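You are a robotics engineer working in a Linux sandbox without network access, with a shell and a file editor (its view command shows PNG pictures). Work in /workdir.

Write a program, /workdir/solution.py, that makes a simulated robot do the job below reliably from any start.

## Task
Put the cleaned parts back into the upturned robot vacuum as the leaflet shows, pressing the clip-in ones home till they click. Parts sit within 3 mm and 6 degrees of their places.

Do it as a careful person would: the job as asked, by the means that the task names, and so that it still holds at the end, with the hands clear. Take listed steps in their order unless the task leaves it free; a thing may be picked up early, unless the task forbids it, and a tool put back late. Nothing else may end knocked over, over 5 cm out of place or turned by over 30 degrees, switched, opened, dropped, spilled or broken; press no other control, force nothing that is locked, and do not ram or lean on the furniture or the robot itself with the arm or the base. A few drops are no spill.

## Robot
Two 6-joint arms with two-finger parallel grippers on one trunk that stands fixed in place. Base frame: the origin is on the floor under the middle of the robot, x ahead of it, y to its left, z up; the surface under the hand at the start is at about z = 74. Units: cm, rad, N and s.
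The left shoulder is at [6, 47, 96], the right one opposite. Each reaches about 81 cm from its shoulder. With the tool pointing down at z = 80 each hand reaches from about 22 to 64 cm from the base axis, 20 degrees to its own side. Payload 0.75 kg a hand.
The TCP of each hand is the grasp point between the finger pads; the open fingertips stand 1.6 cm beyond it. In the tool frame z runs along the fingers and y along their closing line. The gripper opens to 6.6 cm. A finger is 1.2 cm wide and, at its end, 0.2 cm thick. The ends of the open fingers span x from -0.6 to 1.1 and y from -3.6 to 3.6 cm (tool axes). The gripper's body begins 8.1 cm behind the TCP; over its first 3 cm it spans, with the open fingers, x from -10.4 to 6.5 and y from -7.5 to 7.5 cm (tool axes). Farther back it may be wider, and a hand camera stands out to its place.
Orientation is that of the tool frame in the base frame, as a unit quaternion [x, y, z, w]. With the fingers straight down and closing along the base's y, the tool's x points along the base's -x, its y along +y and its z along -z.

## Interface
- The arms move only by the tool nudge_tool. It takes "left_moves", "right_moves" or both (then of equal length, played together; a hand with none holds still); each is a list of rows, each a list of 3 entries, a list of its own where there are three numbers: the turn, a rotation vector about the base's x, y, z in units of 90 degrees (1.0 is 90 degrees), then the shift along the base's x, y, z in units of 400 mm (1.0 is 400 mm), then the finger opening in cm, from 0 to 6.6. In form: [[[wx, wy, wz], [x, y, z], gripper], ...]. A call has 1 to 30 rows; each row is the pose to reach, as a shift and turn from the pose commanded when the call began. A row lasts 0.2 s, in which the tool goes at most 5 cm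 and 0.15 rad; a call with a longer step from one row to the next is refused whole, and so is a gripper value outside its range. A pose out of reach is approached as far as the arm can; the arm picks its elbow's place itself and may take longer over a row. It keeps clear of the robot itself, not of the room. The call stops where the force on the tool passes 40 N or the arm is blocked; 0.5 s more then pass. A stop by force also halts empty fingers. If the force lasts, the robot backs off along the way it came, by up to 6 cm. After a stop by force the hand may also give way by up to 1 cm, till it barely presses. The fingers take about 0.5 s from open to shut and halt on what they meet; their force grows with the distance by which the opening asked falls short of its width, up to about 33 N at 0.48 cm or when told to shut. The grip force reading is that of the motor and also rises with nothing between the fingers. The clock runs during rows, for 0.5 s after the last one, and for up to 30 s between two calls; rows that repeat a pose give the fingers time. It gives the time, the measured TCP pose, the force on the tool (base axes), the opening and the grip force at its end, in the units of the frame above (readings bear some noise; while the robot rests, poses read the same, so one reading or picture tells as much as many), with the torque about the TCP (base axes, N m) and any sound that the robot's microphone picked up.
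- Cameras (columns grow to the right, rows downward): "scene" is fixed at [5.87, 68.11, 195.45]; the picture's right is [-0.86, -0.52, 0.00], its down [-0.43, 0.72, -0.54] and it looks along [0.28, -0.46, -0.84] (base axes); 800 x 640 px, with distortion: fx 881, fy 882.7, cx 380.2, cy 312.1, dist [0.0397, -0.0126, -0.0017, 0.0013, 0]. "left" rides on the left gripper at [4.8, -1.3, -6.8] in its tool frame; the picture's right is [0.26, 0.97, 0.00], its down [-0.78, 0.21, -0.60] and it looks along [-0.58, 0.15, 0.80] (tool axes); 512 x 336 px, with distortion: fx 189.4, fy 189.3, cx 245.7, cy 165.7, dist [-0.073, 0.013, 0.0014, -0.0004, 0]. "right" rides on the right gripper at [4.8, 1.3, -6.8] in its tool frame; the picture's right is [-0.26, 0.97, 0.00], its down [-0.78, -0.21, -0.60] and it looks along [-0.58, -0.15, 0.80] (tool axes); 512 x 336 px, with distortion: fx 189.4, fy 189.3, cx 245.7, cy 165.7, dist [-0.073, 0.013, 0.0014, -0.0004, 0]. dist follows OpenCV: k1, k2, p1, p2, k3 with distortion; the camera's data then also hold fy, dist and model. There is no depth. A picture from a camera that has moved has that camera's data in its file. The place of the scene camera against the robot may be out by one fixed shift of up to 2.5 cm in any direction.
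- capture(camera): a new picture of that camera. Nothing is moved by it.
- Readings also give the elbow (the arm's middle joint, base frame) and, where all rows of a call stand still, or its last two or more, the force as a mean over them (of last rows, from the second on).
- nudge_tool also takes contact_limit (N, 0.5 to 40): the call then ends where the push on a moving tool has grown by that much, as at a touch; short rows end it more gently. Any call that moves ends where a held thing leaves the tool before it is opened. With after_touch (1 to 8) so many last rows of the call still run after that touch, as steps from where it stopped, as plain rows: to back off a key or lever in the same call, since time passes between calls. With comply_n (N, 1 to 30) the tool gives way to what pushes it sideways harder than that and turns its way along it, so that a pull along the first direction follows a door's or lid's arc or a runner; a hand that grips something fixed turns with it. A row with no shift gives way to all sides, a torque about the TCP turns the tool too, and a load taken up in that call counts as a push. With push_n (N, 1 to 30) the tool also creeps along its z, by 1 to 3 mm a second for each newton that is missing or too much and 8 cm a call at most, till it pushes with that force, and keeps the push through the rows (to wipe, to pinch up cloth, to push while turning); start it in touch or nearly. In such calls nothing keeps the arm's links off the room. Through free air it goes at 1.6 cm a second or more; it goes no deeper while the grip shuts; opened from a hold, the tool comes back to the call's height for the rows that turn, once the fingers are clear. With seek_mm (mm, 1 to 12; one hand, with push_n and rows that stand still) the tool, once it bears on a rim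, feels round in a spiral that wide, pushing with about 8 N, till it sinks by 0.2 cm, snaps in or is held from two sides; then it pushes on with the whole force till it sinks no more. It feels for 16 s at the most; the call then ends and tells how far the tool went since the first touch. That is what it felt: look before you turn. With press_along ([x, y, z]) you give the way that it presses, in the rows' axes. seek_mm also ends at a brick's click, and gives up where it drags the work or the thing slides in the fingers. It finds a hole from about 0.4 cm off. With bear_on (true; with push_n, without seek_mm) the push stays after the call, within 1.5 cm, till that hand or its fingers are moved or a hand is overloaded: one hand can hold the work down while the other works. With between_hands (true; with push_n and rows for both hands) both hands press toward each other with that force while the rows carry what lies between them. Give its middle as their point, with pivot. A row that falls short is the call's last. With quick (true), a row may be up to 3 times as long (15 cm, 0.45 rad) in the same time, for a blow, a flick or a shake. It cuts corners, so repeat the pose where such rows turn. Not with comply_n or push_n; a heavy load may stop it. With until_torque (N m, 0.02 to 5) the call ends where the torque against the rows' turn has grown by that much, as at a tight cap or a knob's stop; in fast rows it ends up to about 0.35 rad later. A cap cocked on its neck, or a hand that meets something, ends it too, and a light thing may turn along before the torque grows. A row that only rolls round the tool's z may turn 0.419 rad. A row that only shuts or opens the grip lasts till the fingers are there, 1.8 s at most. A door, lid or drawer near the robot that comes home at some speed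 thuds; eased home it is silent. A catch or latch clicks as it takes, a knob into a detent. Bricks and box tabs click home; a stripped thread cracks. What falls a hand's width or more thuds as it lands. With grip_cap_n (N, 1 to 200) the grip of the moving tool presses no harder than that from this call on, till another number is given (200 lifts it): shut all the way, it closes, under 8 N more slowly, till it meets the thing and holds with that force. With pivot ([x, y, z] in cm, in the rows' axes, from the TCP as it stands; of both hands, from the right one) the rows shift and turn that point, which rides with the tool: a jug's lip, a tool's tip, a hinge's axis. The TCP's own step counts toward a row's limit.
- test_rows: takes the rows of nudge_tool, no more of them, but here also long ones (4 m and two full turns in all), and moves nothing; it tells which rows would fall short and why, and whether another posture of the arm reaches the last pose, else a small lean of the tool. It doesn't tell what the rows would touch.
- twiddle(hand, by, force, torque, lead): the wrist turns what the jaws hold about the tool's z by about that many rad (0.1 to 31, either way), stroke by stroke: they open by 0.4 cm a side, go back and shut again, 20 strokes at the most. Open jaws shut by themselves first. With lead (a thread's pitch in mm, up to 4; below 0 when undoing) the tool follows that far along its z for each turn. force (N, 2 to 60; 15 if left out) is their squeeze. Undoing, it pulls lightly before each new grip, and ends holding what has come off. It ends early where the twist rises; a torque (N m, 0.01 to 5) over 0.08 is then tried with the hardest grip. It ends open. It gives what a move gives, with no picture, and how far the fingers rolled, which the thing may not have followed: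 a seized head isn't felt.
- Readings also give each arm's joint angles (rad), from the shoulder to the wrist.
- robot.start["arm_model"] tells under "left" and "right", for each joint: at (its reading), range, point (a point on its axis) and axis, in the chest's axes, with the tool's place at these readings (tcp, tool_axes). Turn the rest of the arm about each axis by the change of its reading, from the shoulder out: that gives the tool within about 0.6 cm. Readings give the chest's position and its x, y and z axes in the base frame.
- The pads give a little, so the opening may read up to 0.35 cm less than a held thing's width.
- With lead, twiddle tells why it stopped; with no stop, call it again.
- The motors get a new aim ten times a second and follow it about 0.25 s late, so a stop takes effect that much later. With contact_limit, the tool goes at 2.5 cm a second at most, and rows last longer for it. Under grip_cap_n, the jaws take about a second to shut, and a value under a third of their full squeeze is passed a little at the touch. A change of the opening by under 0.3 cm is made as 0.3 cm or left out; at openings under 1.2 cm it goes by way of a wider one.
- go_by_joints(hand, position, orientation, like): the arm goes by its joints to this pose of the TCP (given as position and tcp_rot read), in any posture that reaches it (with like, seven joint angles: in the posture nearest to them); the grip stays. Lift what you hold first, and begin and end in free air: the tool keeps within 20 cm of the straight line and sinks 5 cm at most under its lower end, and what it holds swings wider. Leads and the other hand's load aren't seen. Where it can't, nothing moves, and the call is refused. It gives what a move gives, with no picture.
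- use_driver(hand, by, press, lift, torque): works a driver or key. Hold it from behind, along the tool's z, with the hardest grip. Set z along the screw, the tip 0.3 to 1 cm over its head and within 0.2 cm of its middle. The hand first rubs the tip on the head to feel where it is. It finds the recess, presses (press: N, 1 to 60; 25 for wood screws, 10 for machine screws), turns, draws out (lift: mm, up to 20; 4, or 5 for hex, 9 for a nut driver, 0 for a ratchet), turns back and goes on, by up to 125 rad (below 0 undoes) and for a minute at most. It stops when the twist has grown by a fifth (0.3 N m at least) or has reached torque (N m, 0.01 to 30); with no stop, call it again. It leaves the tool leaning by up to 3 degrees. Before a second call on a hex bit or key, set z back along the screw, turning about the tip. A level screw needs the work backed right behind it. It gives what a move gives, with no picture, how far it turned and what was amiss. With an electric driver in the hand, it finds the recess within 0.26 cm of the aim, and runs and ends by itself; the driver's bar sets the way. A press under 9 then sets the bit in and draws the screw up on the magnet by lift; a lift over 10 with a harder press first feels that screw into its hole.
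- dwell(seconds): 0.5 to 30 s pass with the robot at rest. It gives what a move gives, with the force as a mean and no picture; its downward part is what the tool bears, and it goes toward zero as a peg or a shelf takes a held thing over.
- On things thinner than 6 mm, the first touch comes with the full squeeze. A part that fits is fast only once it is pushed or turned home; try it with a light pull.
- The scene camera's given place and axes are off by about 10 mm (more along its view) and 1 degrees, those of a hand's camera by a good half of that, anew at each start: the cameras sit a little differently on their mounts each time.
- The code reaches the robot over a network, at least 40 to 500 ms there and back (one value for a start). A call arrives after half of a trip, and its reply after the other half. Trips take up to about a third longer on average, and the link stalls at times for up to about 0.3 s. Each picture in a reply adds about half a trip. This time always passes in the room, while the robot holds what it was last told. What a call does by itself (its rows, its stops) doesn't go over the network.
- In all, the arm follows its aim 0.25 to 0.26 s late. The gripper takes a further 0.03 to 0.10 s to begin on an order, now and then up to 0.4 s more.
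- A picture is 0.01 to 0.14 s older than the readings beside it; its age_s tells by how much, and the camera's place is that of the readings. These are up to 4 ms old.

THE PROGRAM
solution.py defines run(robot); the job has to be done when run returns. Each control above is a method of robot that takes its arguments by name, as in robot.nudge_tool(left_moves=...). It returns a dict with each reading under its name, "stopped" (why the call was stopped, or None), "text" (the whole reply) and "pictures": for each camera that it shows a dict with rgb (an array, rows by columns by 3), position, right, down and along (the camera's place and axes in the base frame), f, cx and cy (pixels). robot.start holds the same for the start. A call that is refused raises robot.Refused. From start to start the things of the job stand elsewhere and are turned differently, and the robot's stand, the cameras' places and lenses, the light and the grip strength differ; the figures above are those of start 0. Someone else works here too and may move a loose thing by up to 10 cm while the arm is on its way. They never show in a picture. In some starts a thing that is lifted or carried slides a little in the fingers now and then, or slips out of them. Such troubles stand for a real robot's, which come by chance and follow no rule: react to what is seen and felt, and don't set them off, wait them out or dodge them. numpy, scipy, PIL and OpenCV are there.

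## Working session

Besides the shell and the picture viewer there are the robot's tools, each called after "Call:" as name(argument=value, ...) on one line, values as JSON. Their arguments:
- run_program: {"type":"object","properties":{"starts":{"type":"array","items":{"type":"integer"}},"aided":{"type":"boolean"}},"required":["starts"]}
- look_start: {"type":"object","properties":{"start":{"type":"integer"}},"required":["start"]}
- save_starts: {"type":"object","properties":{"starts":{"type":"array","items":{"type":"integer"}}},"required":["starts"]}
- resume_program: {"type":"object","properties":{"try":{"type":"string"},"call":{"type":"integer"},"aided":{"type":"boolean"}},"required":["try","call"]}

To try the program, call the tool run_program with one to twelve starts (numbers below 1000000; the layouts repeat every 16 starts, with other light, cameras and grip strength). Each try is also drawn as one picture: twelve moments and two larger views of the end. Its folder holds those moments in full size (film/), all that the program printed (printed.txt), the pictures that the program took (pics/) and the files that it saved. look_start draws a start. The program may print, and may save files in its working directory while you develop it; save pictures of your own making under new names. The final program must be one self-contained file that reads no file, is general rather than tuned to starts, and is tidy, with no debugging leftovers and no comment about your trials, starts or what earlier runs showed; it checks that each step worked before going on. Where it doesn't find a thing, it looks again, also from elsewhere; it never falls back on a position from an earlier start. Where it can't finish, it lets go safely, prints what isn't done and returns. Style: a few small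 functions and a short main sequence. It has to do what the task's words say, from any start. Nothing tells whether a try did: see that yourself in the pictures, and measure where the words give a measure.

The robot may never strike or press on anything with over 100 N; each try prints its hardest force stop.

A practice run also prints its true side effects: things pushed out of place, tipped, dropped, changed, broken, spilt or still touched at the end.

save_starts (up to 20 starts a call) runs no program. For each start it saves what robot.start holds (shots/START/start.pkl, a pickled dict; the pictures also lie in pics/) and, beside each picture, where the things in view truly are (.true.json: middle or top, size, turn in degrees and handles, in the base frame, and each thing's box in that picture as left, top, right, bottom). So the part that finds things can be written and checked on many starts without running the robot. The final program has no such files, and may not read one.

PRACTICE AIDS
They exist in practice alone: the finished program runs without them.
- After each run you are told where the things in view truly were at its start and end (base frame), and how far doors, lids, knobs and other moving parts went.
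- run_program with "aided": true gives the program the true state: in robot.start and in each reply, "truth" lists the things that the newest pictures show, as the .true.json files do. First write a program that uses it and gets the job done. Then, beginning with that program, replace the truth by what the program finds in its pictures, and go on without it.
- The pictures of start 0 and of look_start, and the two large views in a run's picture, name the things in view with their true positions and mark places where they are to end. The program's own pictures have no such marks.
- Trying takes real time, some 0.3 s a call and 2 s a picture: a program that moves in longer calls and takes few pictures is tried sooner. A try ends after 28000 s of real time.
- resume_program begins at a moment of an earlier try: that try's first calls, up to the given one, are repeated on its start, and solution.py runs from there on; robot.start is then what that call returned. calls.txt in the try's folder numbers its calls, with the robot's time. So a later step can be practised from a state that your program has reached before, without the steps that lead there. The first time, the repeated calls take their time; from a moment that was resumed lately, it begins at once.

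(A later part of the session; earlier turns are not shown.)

View /workdir/pics/m0.png

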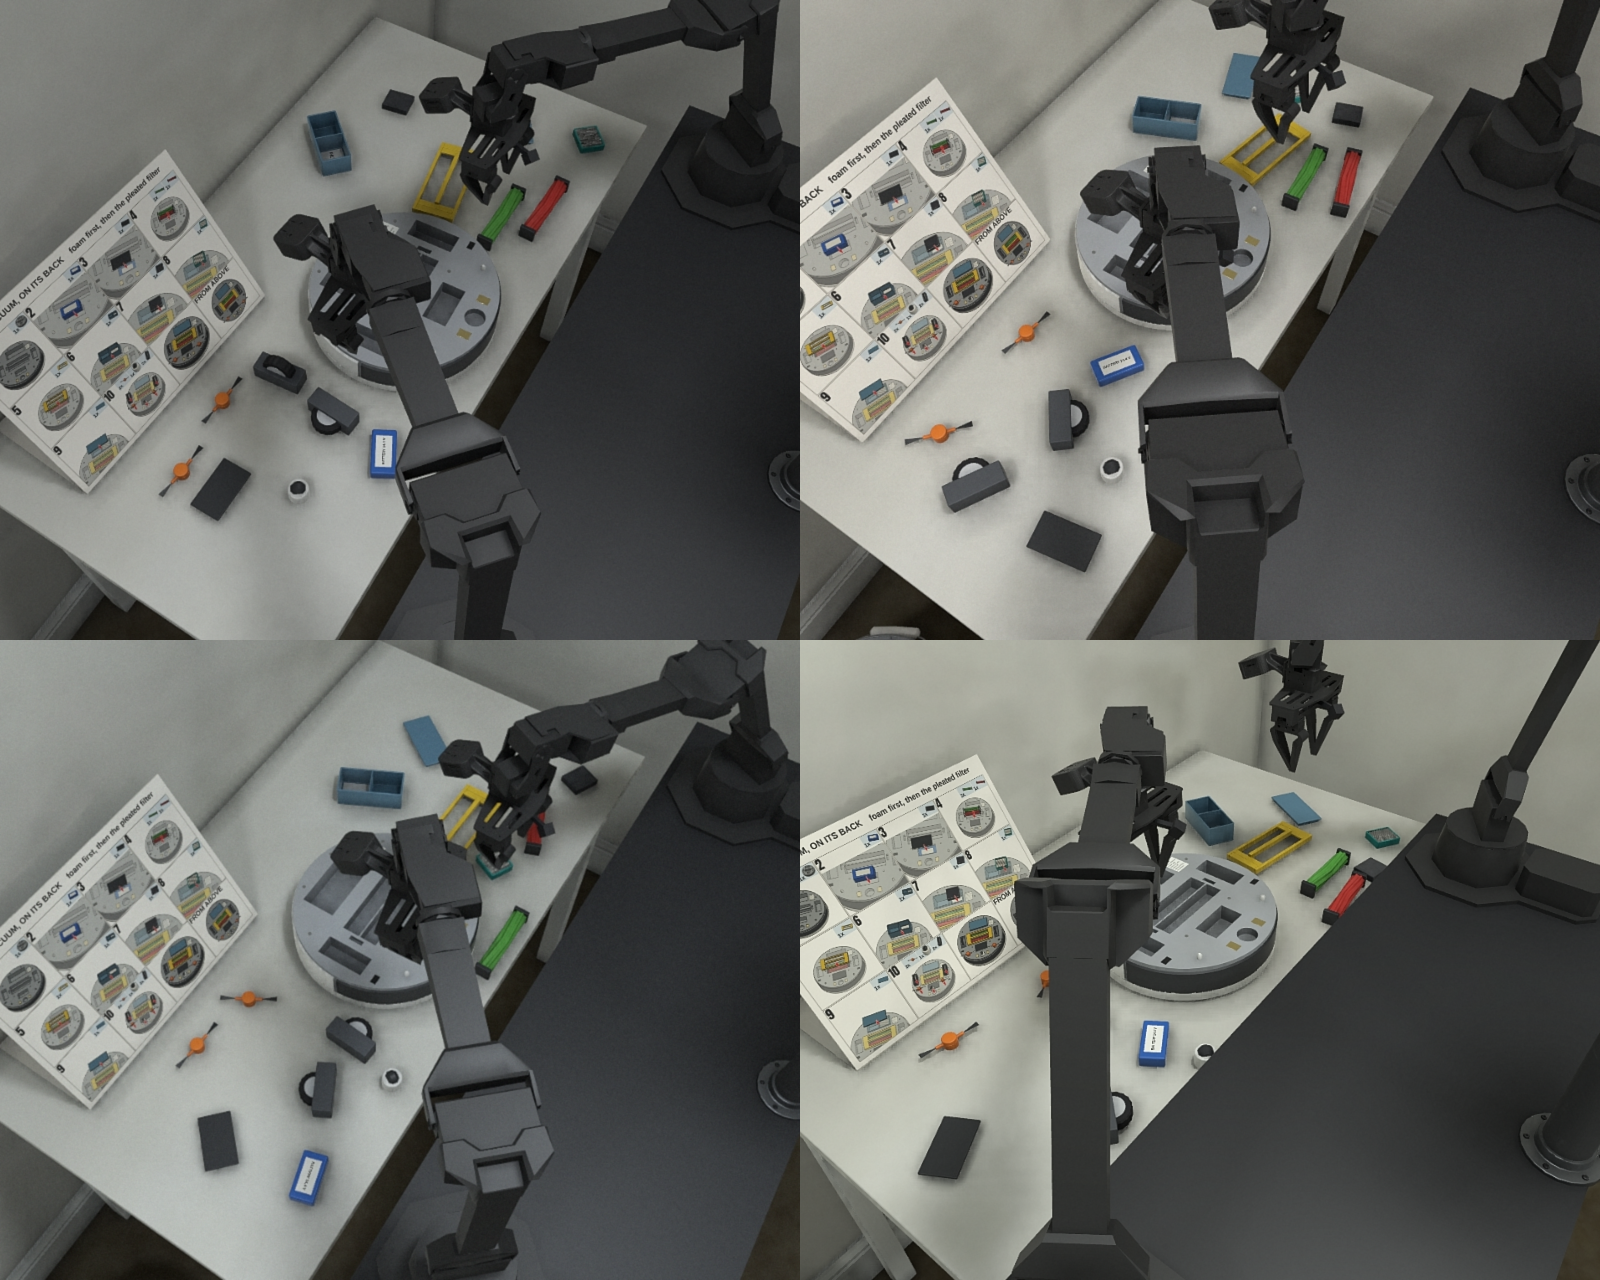

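View /workdir/pics/m1.png

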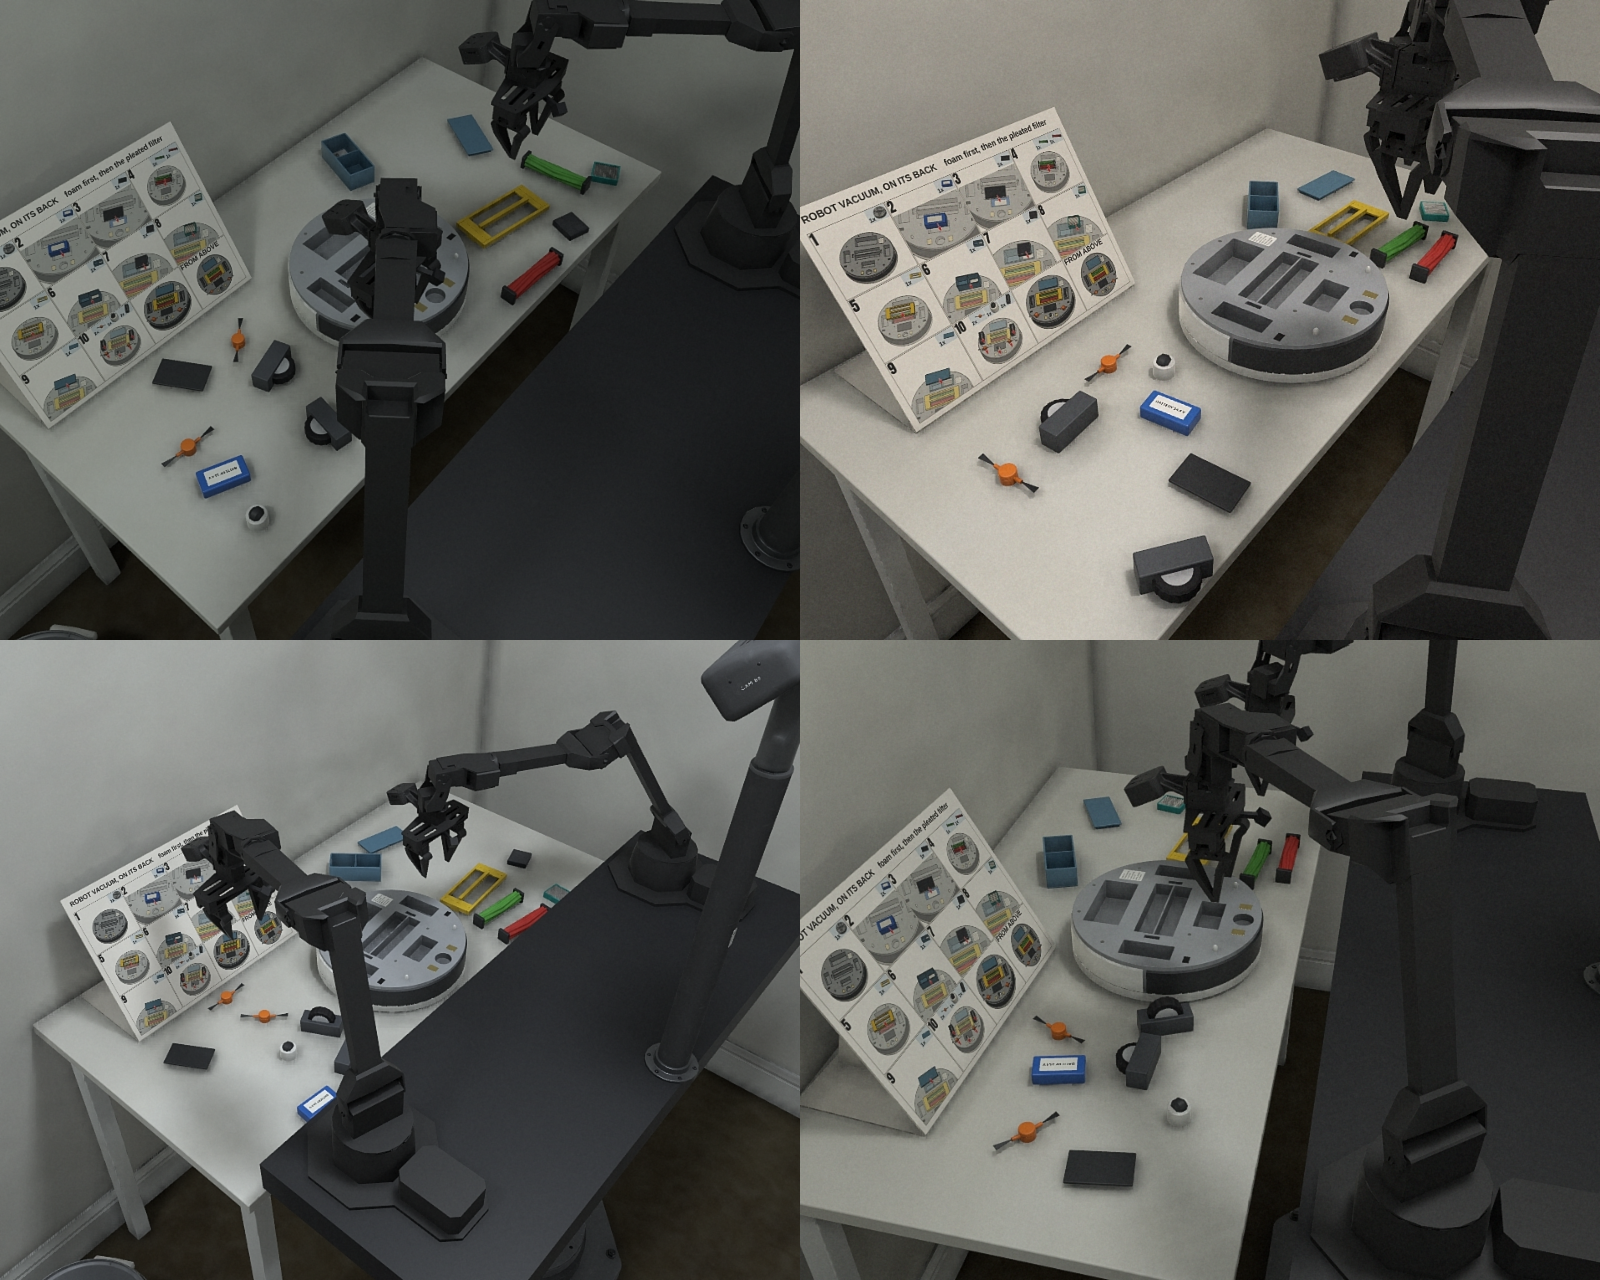

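View /workdir/pics/m2.png

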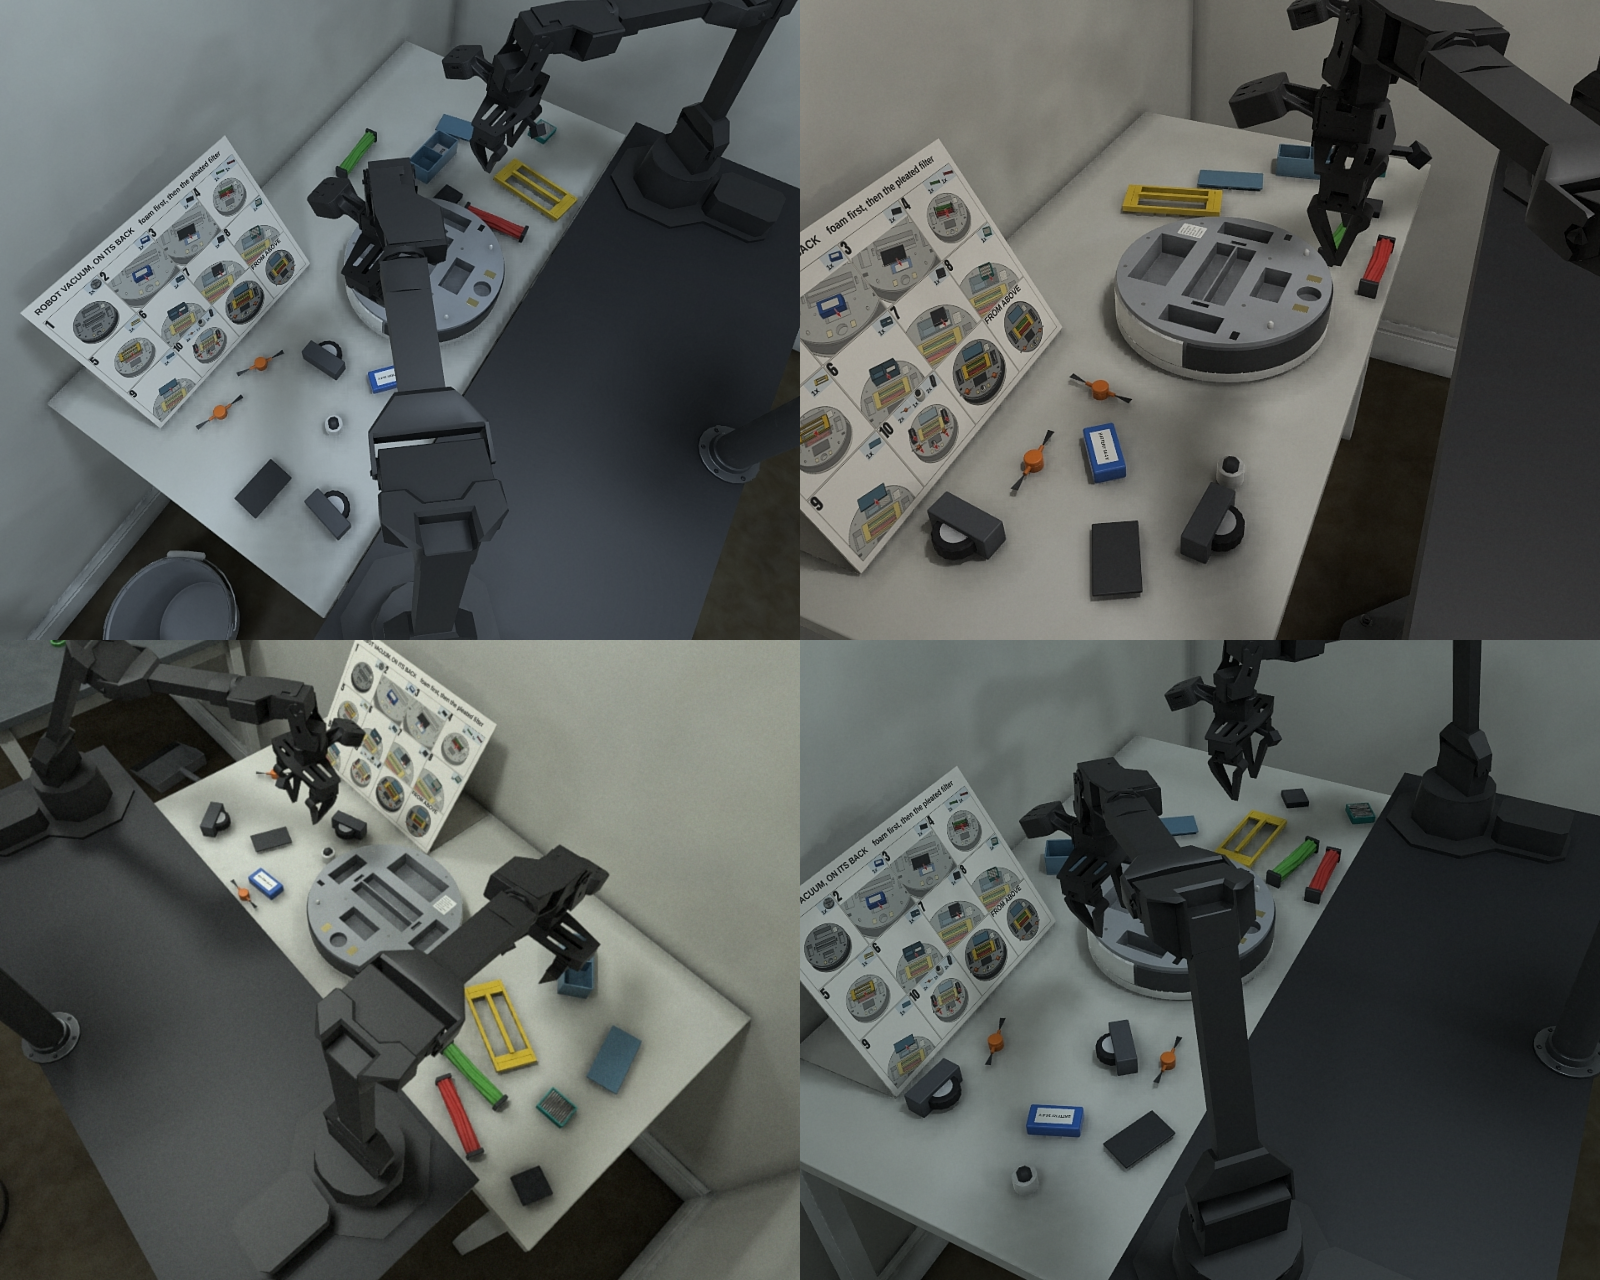

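View /workdir/pics/m3.png

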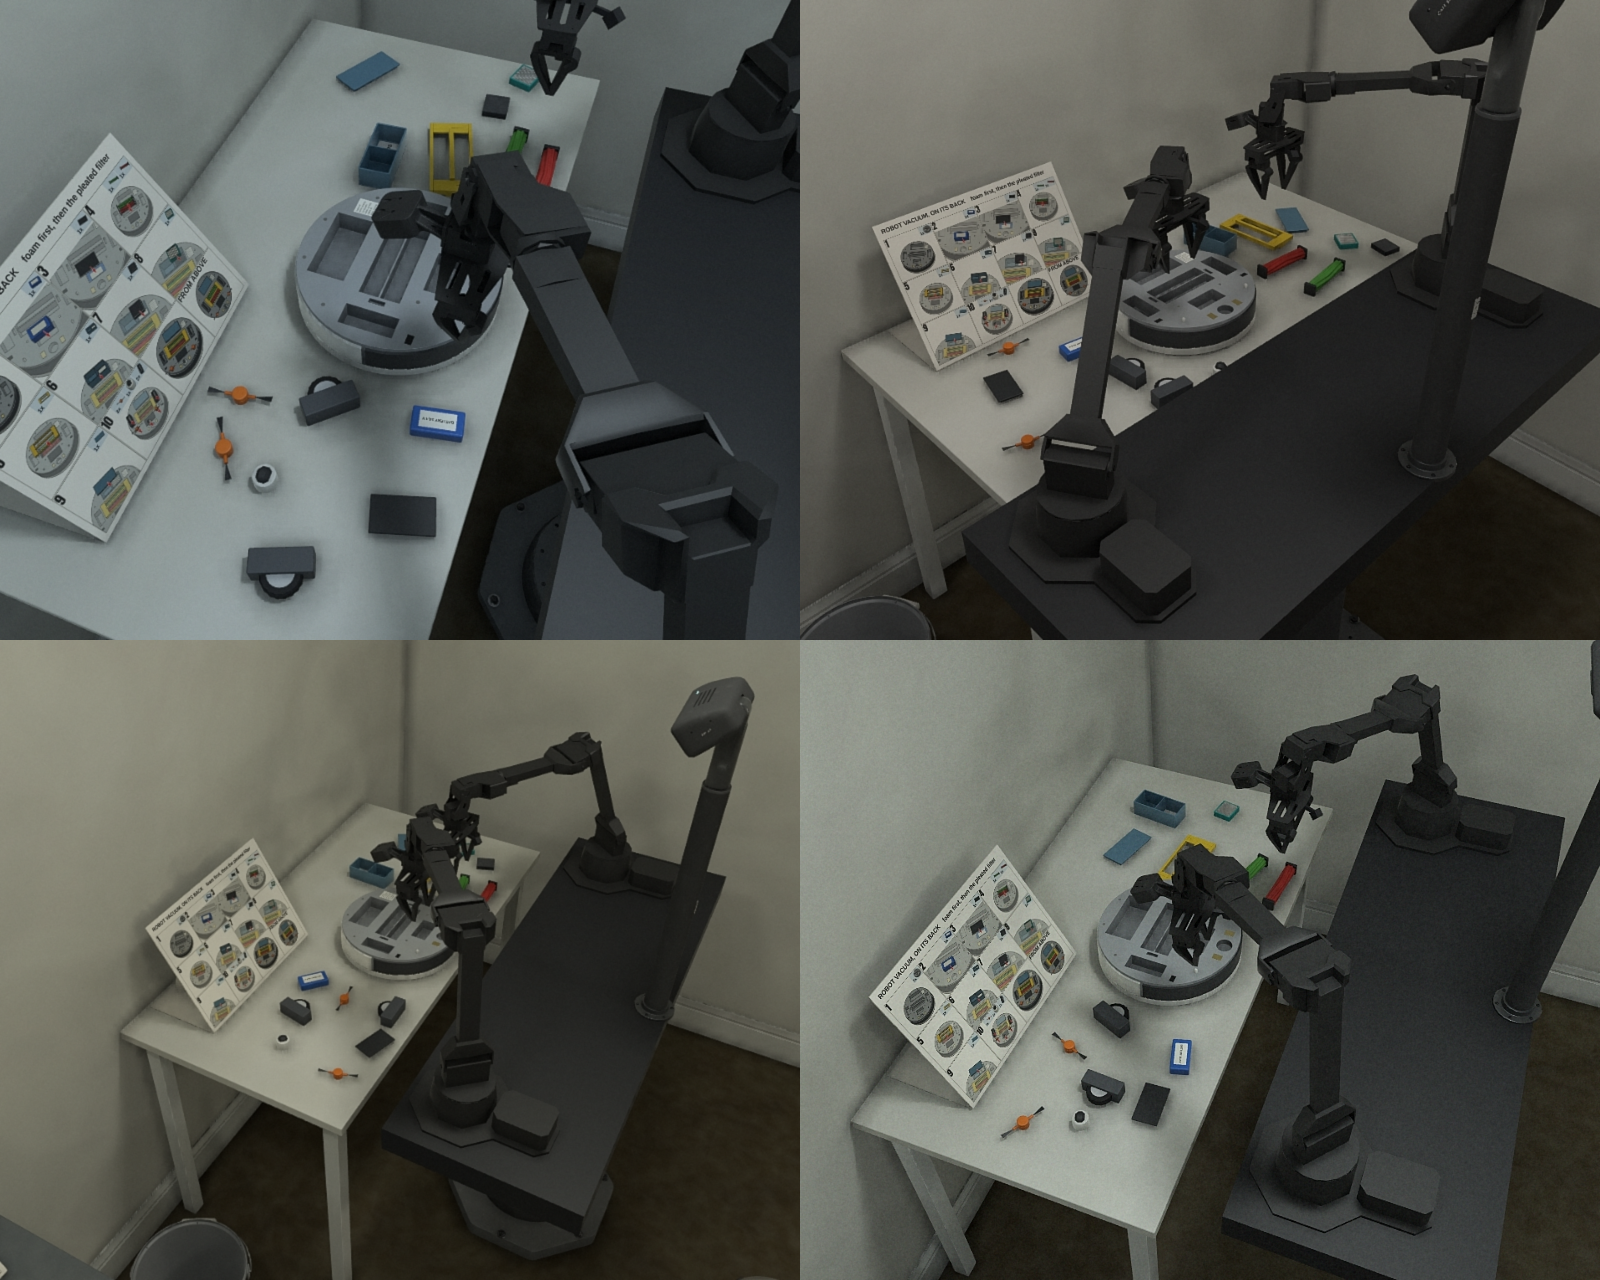

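```bash
cd /workdir; python3 -c "
import pickle,numpy as np
np.set_printoptions(precision=3,suppress=True,linewidth=200)
for s in range(16):
    d=pickle.load(open(f'shots/{s}/start.pkl','rb'))
    p=d['pictures']['scene']
    print(s,p['position'],p['along'],p['f'],p['rgb'].shape,d['chest position'],d['left_position'],d['right_position'],d['arm_model']['left']['point'][1])
    for c in ['left','right']:
        p=d['pictures'][c]; print('     ',p['f'],p['cx'],p['cy'],p['dist'],p['rgb'].shape)
"
```

```text
0 [  5.87  68.11 195.45] [ 0.281 -0.464 -0.84 ] 881.0 (640, 800, 3) [0.01, 0.01, 96.01] [36.02, 21.15, 104.98] [33.73, -10.25, 102.81] [6.0, 47.0, 0.0]
      189.4 245.7 165.7 [-0.073  0.013  0.001 -0.     0.   ] (336, 512, 3)
      189.4 245.7 165.7 [-0.073  0.013  0.001 -0.     0.   ] (336, 512, 3)
1 [ 10.72  50.96 165.74] [ 0.28  -0.448 -0.849] 691.0 (640, 800, 3) [-0.01, 0.0, 96.02] [33.61, 10.86, 97.31] [32.44, -13.97, 105.35] [6.0, 47.0, 0.0]
      189.4 245.7 165.7 [-0.073  0.013  0.001 -0.     0.   ] (336, 512, 3)
      189.4 245.7 165.7 [-0.073  0.013  0.001 -0.     0.   ] (336, 512, 3)
2 [  3.03  71.53 201.45] [ 0.266 -0.426 -0.865] 881.0 (640, 800, 3) [0.0, 0.01, 96.0] [29.59, 19.47, 108.69] [28.7, -2.63, 103.79] [6.0, 47.0, 0.0]
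      189.4 245.7 165.7 [-0.073  0.013  0.001 -0.     0.   ] (336, 512, 3)
      189.4 245.7 165.7 [-0.073  0.013  0.001 -0.     0.   ] (336, 512, 3)
3 [-11.77  59.28 150.01] [ 0.456 -0.598 -0.659] 697.1 (640, 800, 3) [-0.01, 0.01, 96.0] [34.89, 5.36, 99.25] [32.62, -32.26, 102.29] [6.0, 47.0, 0.0]
      189.4 245.7 165.7 [-0.073  0.013  0.001 -0.     0.   ] (336, 512, 3)
      189.4 245.7 165.7 [-0.073  0.013  0.001 -0.     0.   ] (336, 512, 3)
4 [-13.05  72.88 185.31] [ 0.414 -0.502 -0.759] 859.9 (640, 800, 3) [-0.01, 0.0, 96.0] [33.64, 10.9, 97.37] [35.99, -21.21, 106.19] [6.0, 47.0, 0.0]
      189.4 245.7 165.7 [-0.073  0.013  0.001 -0.     0.   ] (336, 512, 3)
      189.4 245.7 165.7 [-0.073  0.013  0.001 -0.     0.   ] (336, 512, 3)
5 [  4.15  74.74 138.21] [ 0.501 -0.611 -0.613] 700.9 (640, 800, 3) [-0.0, -0.0, 96.0] [26.72, 11.22, 107.43] [38.98, -14.66, 97.35] [6.0, 47.0, 0.0]
      189.4 245.7 165.7 [-0.073  0.013  0.001 -0.     0.   ] (336, 512, 3)
      189.4 245.7 165.7 [-0.073  0.013  0.001 -0.     0.   ] (336, 512, 3)
6 [-47.6  108.43 196.97] [ 0.484 -0.571 -0.663] 881.0 (640, 800, 3) [0.01, 0.01, 96.01] [47.19, 34.51, 99.69] [34.79, -4.82, 97.15] [6.0, 47.0, 0.0]
      189.4 245.7 165.7 [-0.073  0.013  0.001 -0.     0.   ] (336, 512, 3)
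      189.4 245.7 165.7 [-0.073  0.013  0.001 -0.     0.   ] (336, 512, 3)
7 [ 18.63 105.04 158.28] [ 0.18  -0.781 -0.598] 881.0 (640, 800, 3) [-0.01, -0.01, 96.02] [33.24, 12.08, 100.62] [31.76, -15.49, 101.93] [6.0, 47.0, 0.0]
      189.4 245.7 165.7 [-0.073  0.013  0.001 -0.     0.   ] (336, 512, 3)
      189.4 245.7 165.7 [-0.073  0.013  0.001 -0.     0.   ] (336, 512, 3)
8 [ 12.59  49.95 169.23] [ 0.277 -0.415 -0.867] 562.7 (640, 800, 3) [-0.0, -0.01, 96.0] [32.66, 13.78, 105.22] [31.73, -15.6, 105.58] [6.0, 47.0, 0.0]
      189.4 245.7 165.7 [-0.073  0.013  0.001 -0.     0.   ] (336, 512, 3)
      189.4 245.7 165.7 [-0.073  0.013  0.001 -0.     0.   ] (336, 512, 3)
9 [ 22.24  74.76 142.27] [ 0.301 -0.722 -0.623] 757.1 (640, 800, 3) [0.0, -0.01, 96.0] [32.51, 13.97, 104.78] [36.84, -19.61, 102.37] [6.0, 47.0, 0.0]
      189.4 245.7 165.7 [-0.073  0.013  0.001 -0.     0.   ] (336, 512, 3)
      189.4 245.7 165.7 [-0.073  0.013  0.001 -0.     0.   ] (336, 512, 3)
10 [ -4.53 -62.56 171.19] [ 0.341  0.405 -0.848] 574.1 (640, 800, 3) [-0.0, -0.0, 96.0] [35.06, 3.97, 97.17] [40.18, -43.36, 100.26] [6.0, 47.0, 0.0]
      189.4 245.7 165.7 [-0.073  0.013  0.001 -0.     0.   ] (336, 512, 3)
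      189.4 245.7 165.7 [-0.073  0.013  0.001 -0.     0.   ] (336, 512, 3)
11 [ -9.35  92.14 170.57] [ 0.332 -0.669 -0.664] 881.0 (640, 800, 3) [0.01, -0.01, 96.0] [38.75, 15.59, 97.35] [32.48, -13.76, 103.31] [6.0, 47.0, 0.0]
      189.4 245.7 165.7 [-0.073  0.013  0.001 -0.     0.   ] (336, 512, 3)
      189.4 245.7 165.7 [-0.073  0.013  0.001 -0.     0.   ] (336, 512, 3)
12 [ 26.73  52.62 162.58] [ 0.2   -0.529 -0.825] 708.6 (640, 800, 3) [0.01, 0.01, 96.0] [34.71, 6.15, 97.19] [33.83, -24.54, 108.34] [6.0, 47.0, 0.0]
      189.4 245.7 165.7 [-0.073  0.013  0.001 -0.     0.   ] (336, 512, 3)
      189.4 245.7 165.7 [-0.073  0.013  0.001 -0.     0.   ] (336, 512, 3)
13 [-66.88  99.29 180.36] [ 0.589 -0.592 -0.55 ] 881.0 (640, 800, 3) [0.01, -0.01, 96.0] [35.18, 1.28, 97.15] [35.51, -26.51, 102.25] [6.0, 47.0, 0.0]
      189.4 245.7 165.7 [-0.073  0.013  0.001 -0.     0.   ] (336, 512, 3)
      189.4 245.7 165.7 [-0.073  0.013  0.001 -0.     0.   ] (336, 512, 3)
14 [-35.79 158.1  223.47] [ 0.361 -0.675 -0.644] 881.0 (640, 800, 3) [-0.01, -0.0, 96.0] [30.75, 17.68, 105.78] [33.8, -10.05, 99.51] [6.0, 47.0, 0.0]
      189.4 245.7 165.7 [-0.073  0.013  0.001 -0.     0.   ] (336, 512, 3)
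      189.4 245.7 165.7 [-0.073  0.013  0.001 -0.     0.   ] (336, 512, 3)
15 [  2.39 121.52 215.21] [ 0.242 -0.613 -0.753] 881.0 (640, 800, 3) [-0.01, 0.01, 96.0] [36.15, 20.91, 100.38] [28.23, -5.91, 106.46] [6.0, 47.0, 0.0]
      189.4 245.7 165.7 [-0.073  0.013  0.001 -0.     0.   ] (336, 512, 3)
      189.4 245.7 165.7 [-0.073  0.013  0.001 -0.     0.   ] (336, 512, 3)
```

```bash
mkdir -p /workdir/dev && cd /workdir && cat > dev/base0.py <<'EOF'
import numpy as np, pickle, time
from scipy.spatial.transform import Rotation as Rot
np.set_printoptions(precision=3, suppress=True, linewidth=200)
LOG=[]
CAM={'left':(np.array([4.8,-1.3,-6.8]),np.array([[0.26,0.97,0],[-0.78,0.21,-0.6],[-0.58,0.15,0.8]]).T),
     'right':(np.array([4.8,1.3,-6.8]),np.array([[-0.26,0.97,0],[-0.78,-0.21,-0.6],[-0.58,-0.15,0.8]]).T)}
SH={'left':np.array([6,47,96.]),'right':np.array([6,-47,96.])}
DOWN=np.diag([-1.,1,-1])
def rz(a): return Rot.from_euler('z',a,degrees=True).as_matrix()
def ry(a): return Rot.from_euler('y',a,degrees=True).as_matrix()
def rx(a): return Rot.from_euler('x',a,degrees=True).as_matrix()
class Arm:
    def __init__(s,robot,side):
        s.robot=robot; s.side=side; s.take(robot.start); s.cp=s.p.copy(); s.cR=s.R.copy(); s.g=6.6
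    def take(s,r):
        s.r=r; s.p=np.array(r[s.side+'_position']); s.R=Rot.from_quat(r[s.side+'_tcp_rot']).as_matrix()
    def go(s,p=None,R=None,g=None,step=3.,astep=0.12,hold=0,tag='',**kw):
        p=s.cp if p is None else np.array(p,float); R=s.cR if R is None else R
        if g is not None: s.g=g
        while True:
            d=p-s.cp; w=Rot.from_matrix(R@s.cR.T).as_rotvec()
            n=max(1,int(np.ceil(max(np.linalg.norm(d)/step,np.linalg.norm(w)/astep))))
            m=min(n,30-hold)
            rows=[[list(w*k/n/(np.pi/2)),list(d*k/n/40),s.g] for k in range(1,m+1)]
            if m==n: rows+=[rows[-1]]*hold
            t0=time.time()
            r=s.robot.nudge_tool(**{s.side+'_moves':rows},**kw)
            s.cp=s.cp+d*m/n; s.cR=Rot.from_rotvec(w*m/n).as_matrix()@s.cR
            s.take(r)
            LOG.append(dict(kind='move',tag=tag,side=s.side,cp=s.cp.copy(),cR=s.cR.copy(),r=r,dt=time.time()-t0))
            print(tag,s.side,'t',r['t'],'cmd',s.cp,'err',s.p-s.cp,'rot',Rot.from_matrix(s.R@s.cR.T).as_rotvec(degrees=True),'F',r[s.side+'_ft_force'],'stop',r['stopped'],list(r.get('pictures',{})),'%.1fs'%(time.time()-t0))
            if m==n or r['stopped']: return r
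    def shot(s,tag='',cam=None):
        t0=time.time()
        r=s.robot.capture(camera=cam or s.side)
        LOG.append(dict(kind='shot',tag=tag,side=s.side,cam=cam or s.side,cp=s.cp.copy(),cR=s.cR.copy(),r=r,dt=time.time()-t0))
        return r
    def view(s,target,R,dist,tag=''):
        c,C=CAM[s.side]
        s.go(np.array(target)-R@C[:,2]*dist-R@c,R,tag=tag)
        return s.shot(tag)
def save():
    pickle.dump(LOG,open('log.pkl','wb'))
EOF
cat dev/base0.py > solution.py; cat >> solution.py <<'EOF'
def run(robot):
    L=Arm(robot,'left'); R=Arm(robot,'right')
    print(robot.start.keys()); print(robot.start.get('truth'))
    try:
        R.go([30,-40,105],DOWN)
        print(R.r['text'])
        r=L.go([40,28,105],DOWN)
        n=np.array([-0.8,0,0.6]); u=np.array([0.6,0,0.8])
        c=np.array([74.1,28.9,87.3])
        for v in [8,0,-7]:
            for h in [14,5,-5,-14]:
                t=c+u*v+np.array([0.05*h,h,0])
                r=L.view(t,ry(-15)@DOWN,15,tag=f'leaf{v}_{h}')
        print(r['text']); print(r.keys())
        L.go([36,25,105],DOWN)
        L.shot('scene','scene')
    finally: save()
EOF
```

```text
(no output)
```

Call:
run_program(starts=[0], aided=true)

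```text
start 0: the program ran to its end; ended at 42 s after 28 calls; force stops 0; side effects: none; picture: runs/003_start0/film.png
truly, at the start (base frame, cm): robot vacuum middle [42.3, -1.5, 77.9], turned -87.0 degrees; battery pack middle [31.6, 22.7, 75.0], turned -61.0 degrees; brush roller middle [31.4, -32.2, 75.4], turned -92.0 degrees; brush roller middle [37.0, -26.5, 75.4], turned -90.0 degrees; foam filter middle [67.3, -42.0, 74.6], turned 9.0 degrees; pleated filter middle [31.6, -52.1, 74.7], turned -48.0 degrees; battery cover middle [49.2, 39.7, 74.5], turned -89.0 degrees; drive wheel unit middle [52.5, 19.6, 76.7], turned -85.0 degrees; drive wheel unit middle [41.8, 22.1, 75.6], turned 86.0 degrees; swivel caster middle [39.1, 34.2, 75.7], turned 125.0 degrees; side brush middle [57.6, 28.0, 74.8], turned 88.0 degrees; side brush middle [55.7, 40.5, 74.8], turned -92.0 degrees; roller guard middle [49.2, -28.8, 75.2], turned -79.0 degrees; dust cassette middle [72.2, -25.0, 76.0], turned 137.0 degrees; cassette lid middle [45.6, -49.5, 74.5], turned 121.0 degrees; leaflet middle [74.1, 28.9, 87.3], turned -93.0 degrees
truly, at the end (base frame, cm): robot vacuum middle [42.3, -1.5, 77.9], turned -87.0 degrees; battery pack middle [31.6, 22.7, 75.0], turned -61.0 degrees; brush roller middle [31.4, -32.2, 75.4], turned -92.0 degrees; brush roller middle [37.0, -26.5, 75.4], turned -90.0 degrees; foam filter middle [67.3, -42.0, 74.6], turned 9.0 degrees; pleated filter middle [31.6, -52.1, 74.7], turned -48.0 degrees; battery cover middle [49.2, 39.7, 74.5], turned -89.0 degrees; drive wheel unit middle [52.5, 19.6, 76.7], turned -85.0 degrees; drive wheel unit middle [41.8, 22.1, 75.6], turned 86.0 degrees; swivel caster middle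 [39.1, 34.2, 75.7], turned 125.0 degrees; side brush middle [57.6, 28.0, 74.8], turned 88.0 degrees; side brush middle [55.7, 40.5, 74.8], turned -92.0 degrees; roller guard middle [49.2, -28.8, 75.2], turned -79.0 degrees; dust cassette middle [72.2, -25.0, 76.0], turned 137.0 degrees; cassette lid middle [45.6, -49.5, 74.5], turned 121.0 degrees
, 1.597, 0.707]
left_elbow: [13.6, 40.41, 124.89]
right_position: [30.39, -39.64, 105.49]
right_tcp_rot: [0.003, 1.0, 0.005, 0.001]
right_ft_force: [3.4, 0.4, 2.1]
right_torque: [-0.04, -0.1, -0.05]
right_gripper_width: 6.6
right_gripper_force: 0.1
right_joint angles: [0.284, -0.347, 0.0, 1.944, 0.01, 1.541, 0.29]
right_elbow: [1.6, -48.3, 126.19]
right joints allow a turn about the tool's z of: [2.793, -3.316]
chest position: [0.01, 0.01, 96.01]
chest axes: [[1.0, 0.0, 0.0], [0.0, 1.0, 0.0], [0.0, 0.0, 1.0]]
 left t 4.6 cmd [ 40.  28. 105.] err [ 0.1  -0.07 -0.21] rot [0.229 0.688 0.229] F [5.9, -3.0, 2.5] stop None [] 0.6s
leaf8_14 left t 7.8 cmd [74.487 41.95  97.713] err [-9.597 -4.     0.747] rot [-0.356  5.711  0.069] F [-2.3, 0.6, -0.4] stop None [] 1.2s
leaf8_5 left t 9.9 cmd [74.037 32.95  97.713] err [-9.337  2.98   1.427] rot [-0.523  4.559 -0.416] F [-2.2, 1.5, -0.1] stop None [] 0.6s
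leaf8_-5 left t 11.9 cmd [73.537 22.95  97.713] err [-9.187 11.41   1.107] rot [-0.395  4.902 -0.514] F [-2.3, 0.8, 0.1] stop None [] 0.5s
leaf8_-14 left t 13.7 cmd [73.087 13.95  97.713] err [-8.957 19.35   1.137] rot [-0.523  4.787 -0.416] F [-1.8, 1.0, 1.1] stop None [] 0.8s
leaf0_14 left t 17.5 cmd [69.687 41.95  91.313] err [-9.297 19.21   1.717] rot [-1.053  4.092  0.093] F [-0.7, -0.1, 2.5] stop None [] 1.4s
leaf0_5 left t 20.2 cmd [69.237 32.95  91.313] err [-9.097 19.24   0.467] rot [-1.191  5.358 -0.619] F [9.7, 1.2, -0.4] stop None [] 0.8s
leaf0_-5 left t 22.8 cmd [68.737 22.95  91.313] err [-9.197 19.39   0.357] rot [-0.735  5.482 -0.559] F [6.7, -0.4, -0.7] stop None [] 0.8s
leaf0_-14 left t 25.3 cmd [68.287 13.95  91.313] err [-9.337 19.53   1.477] rot [-0.508  4.673 -0.529] F [-7.8, 2.4, -1.5] stop None [] 1.1s
leaf-7_14 left t 28.9 cmd [65.487 41.95  85.713] err [-9.617 19.11   1.667] rot [-1.166  4.673  0.078] F [-7.6, -2.5, -0.7] stop None [] 1.3s
leaf-7_5 left t 31.4 cmd [65.037 32.95  85.713] err [-9.287 19.43   0.877] rot [-1.206  5.358 -0.506] F [8.0, 0.6, -1.2] stop None [] 0.8s
leaf-7_-5 left t 33.9 cmd [64.537 22.95  85.713] err [-9.217 19.41   0.857] rot [-0.751  5.244 -0.446] F [7.0, -1.1, -1.6] stop None [] 0.7s
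leaf-7_-14 left t 36.4 cmd [64.087 13.95  85.713] err [-9.437 19.56   1.777] rot [-0.523  4.559 -0.416] F [-5.7, 1.8, 0.2] stop None [] 0.8s
taken
dict_keys(['stopped', 'text', 'taken', 'truth', 'pictures'])
 left t 40.6 cmd [ 36.  25. 105.] err [-8.68 19.11  2.12] rot [-0.459  3.784 -0.115] F [2.7, -2.2, 1.2] stop None [] 1.7s
```

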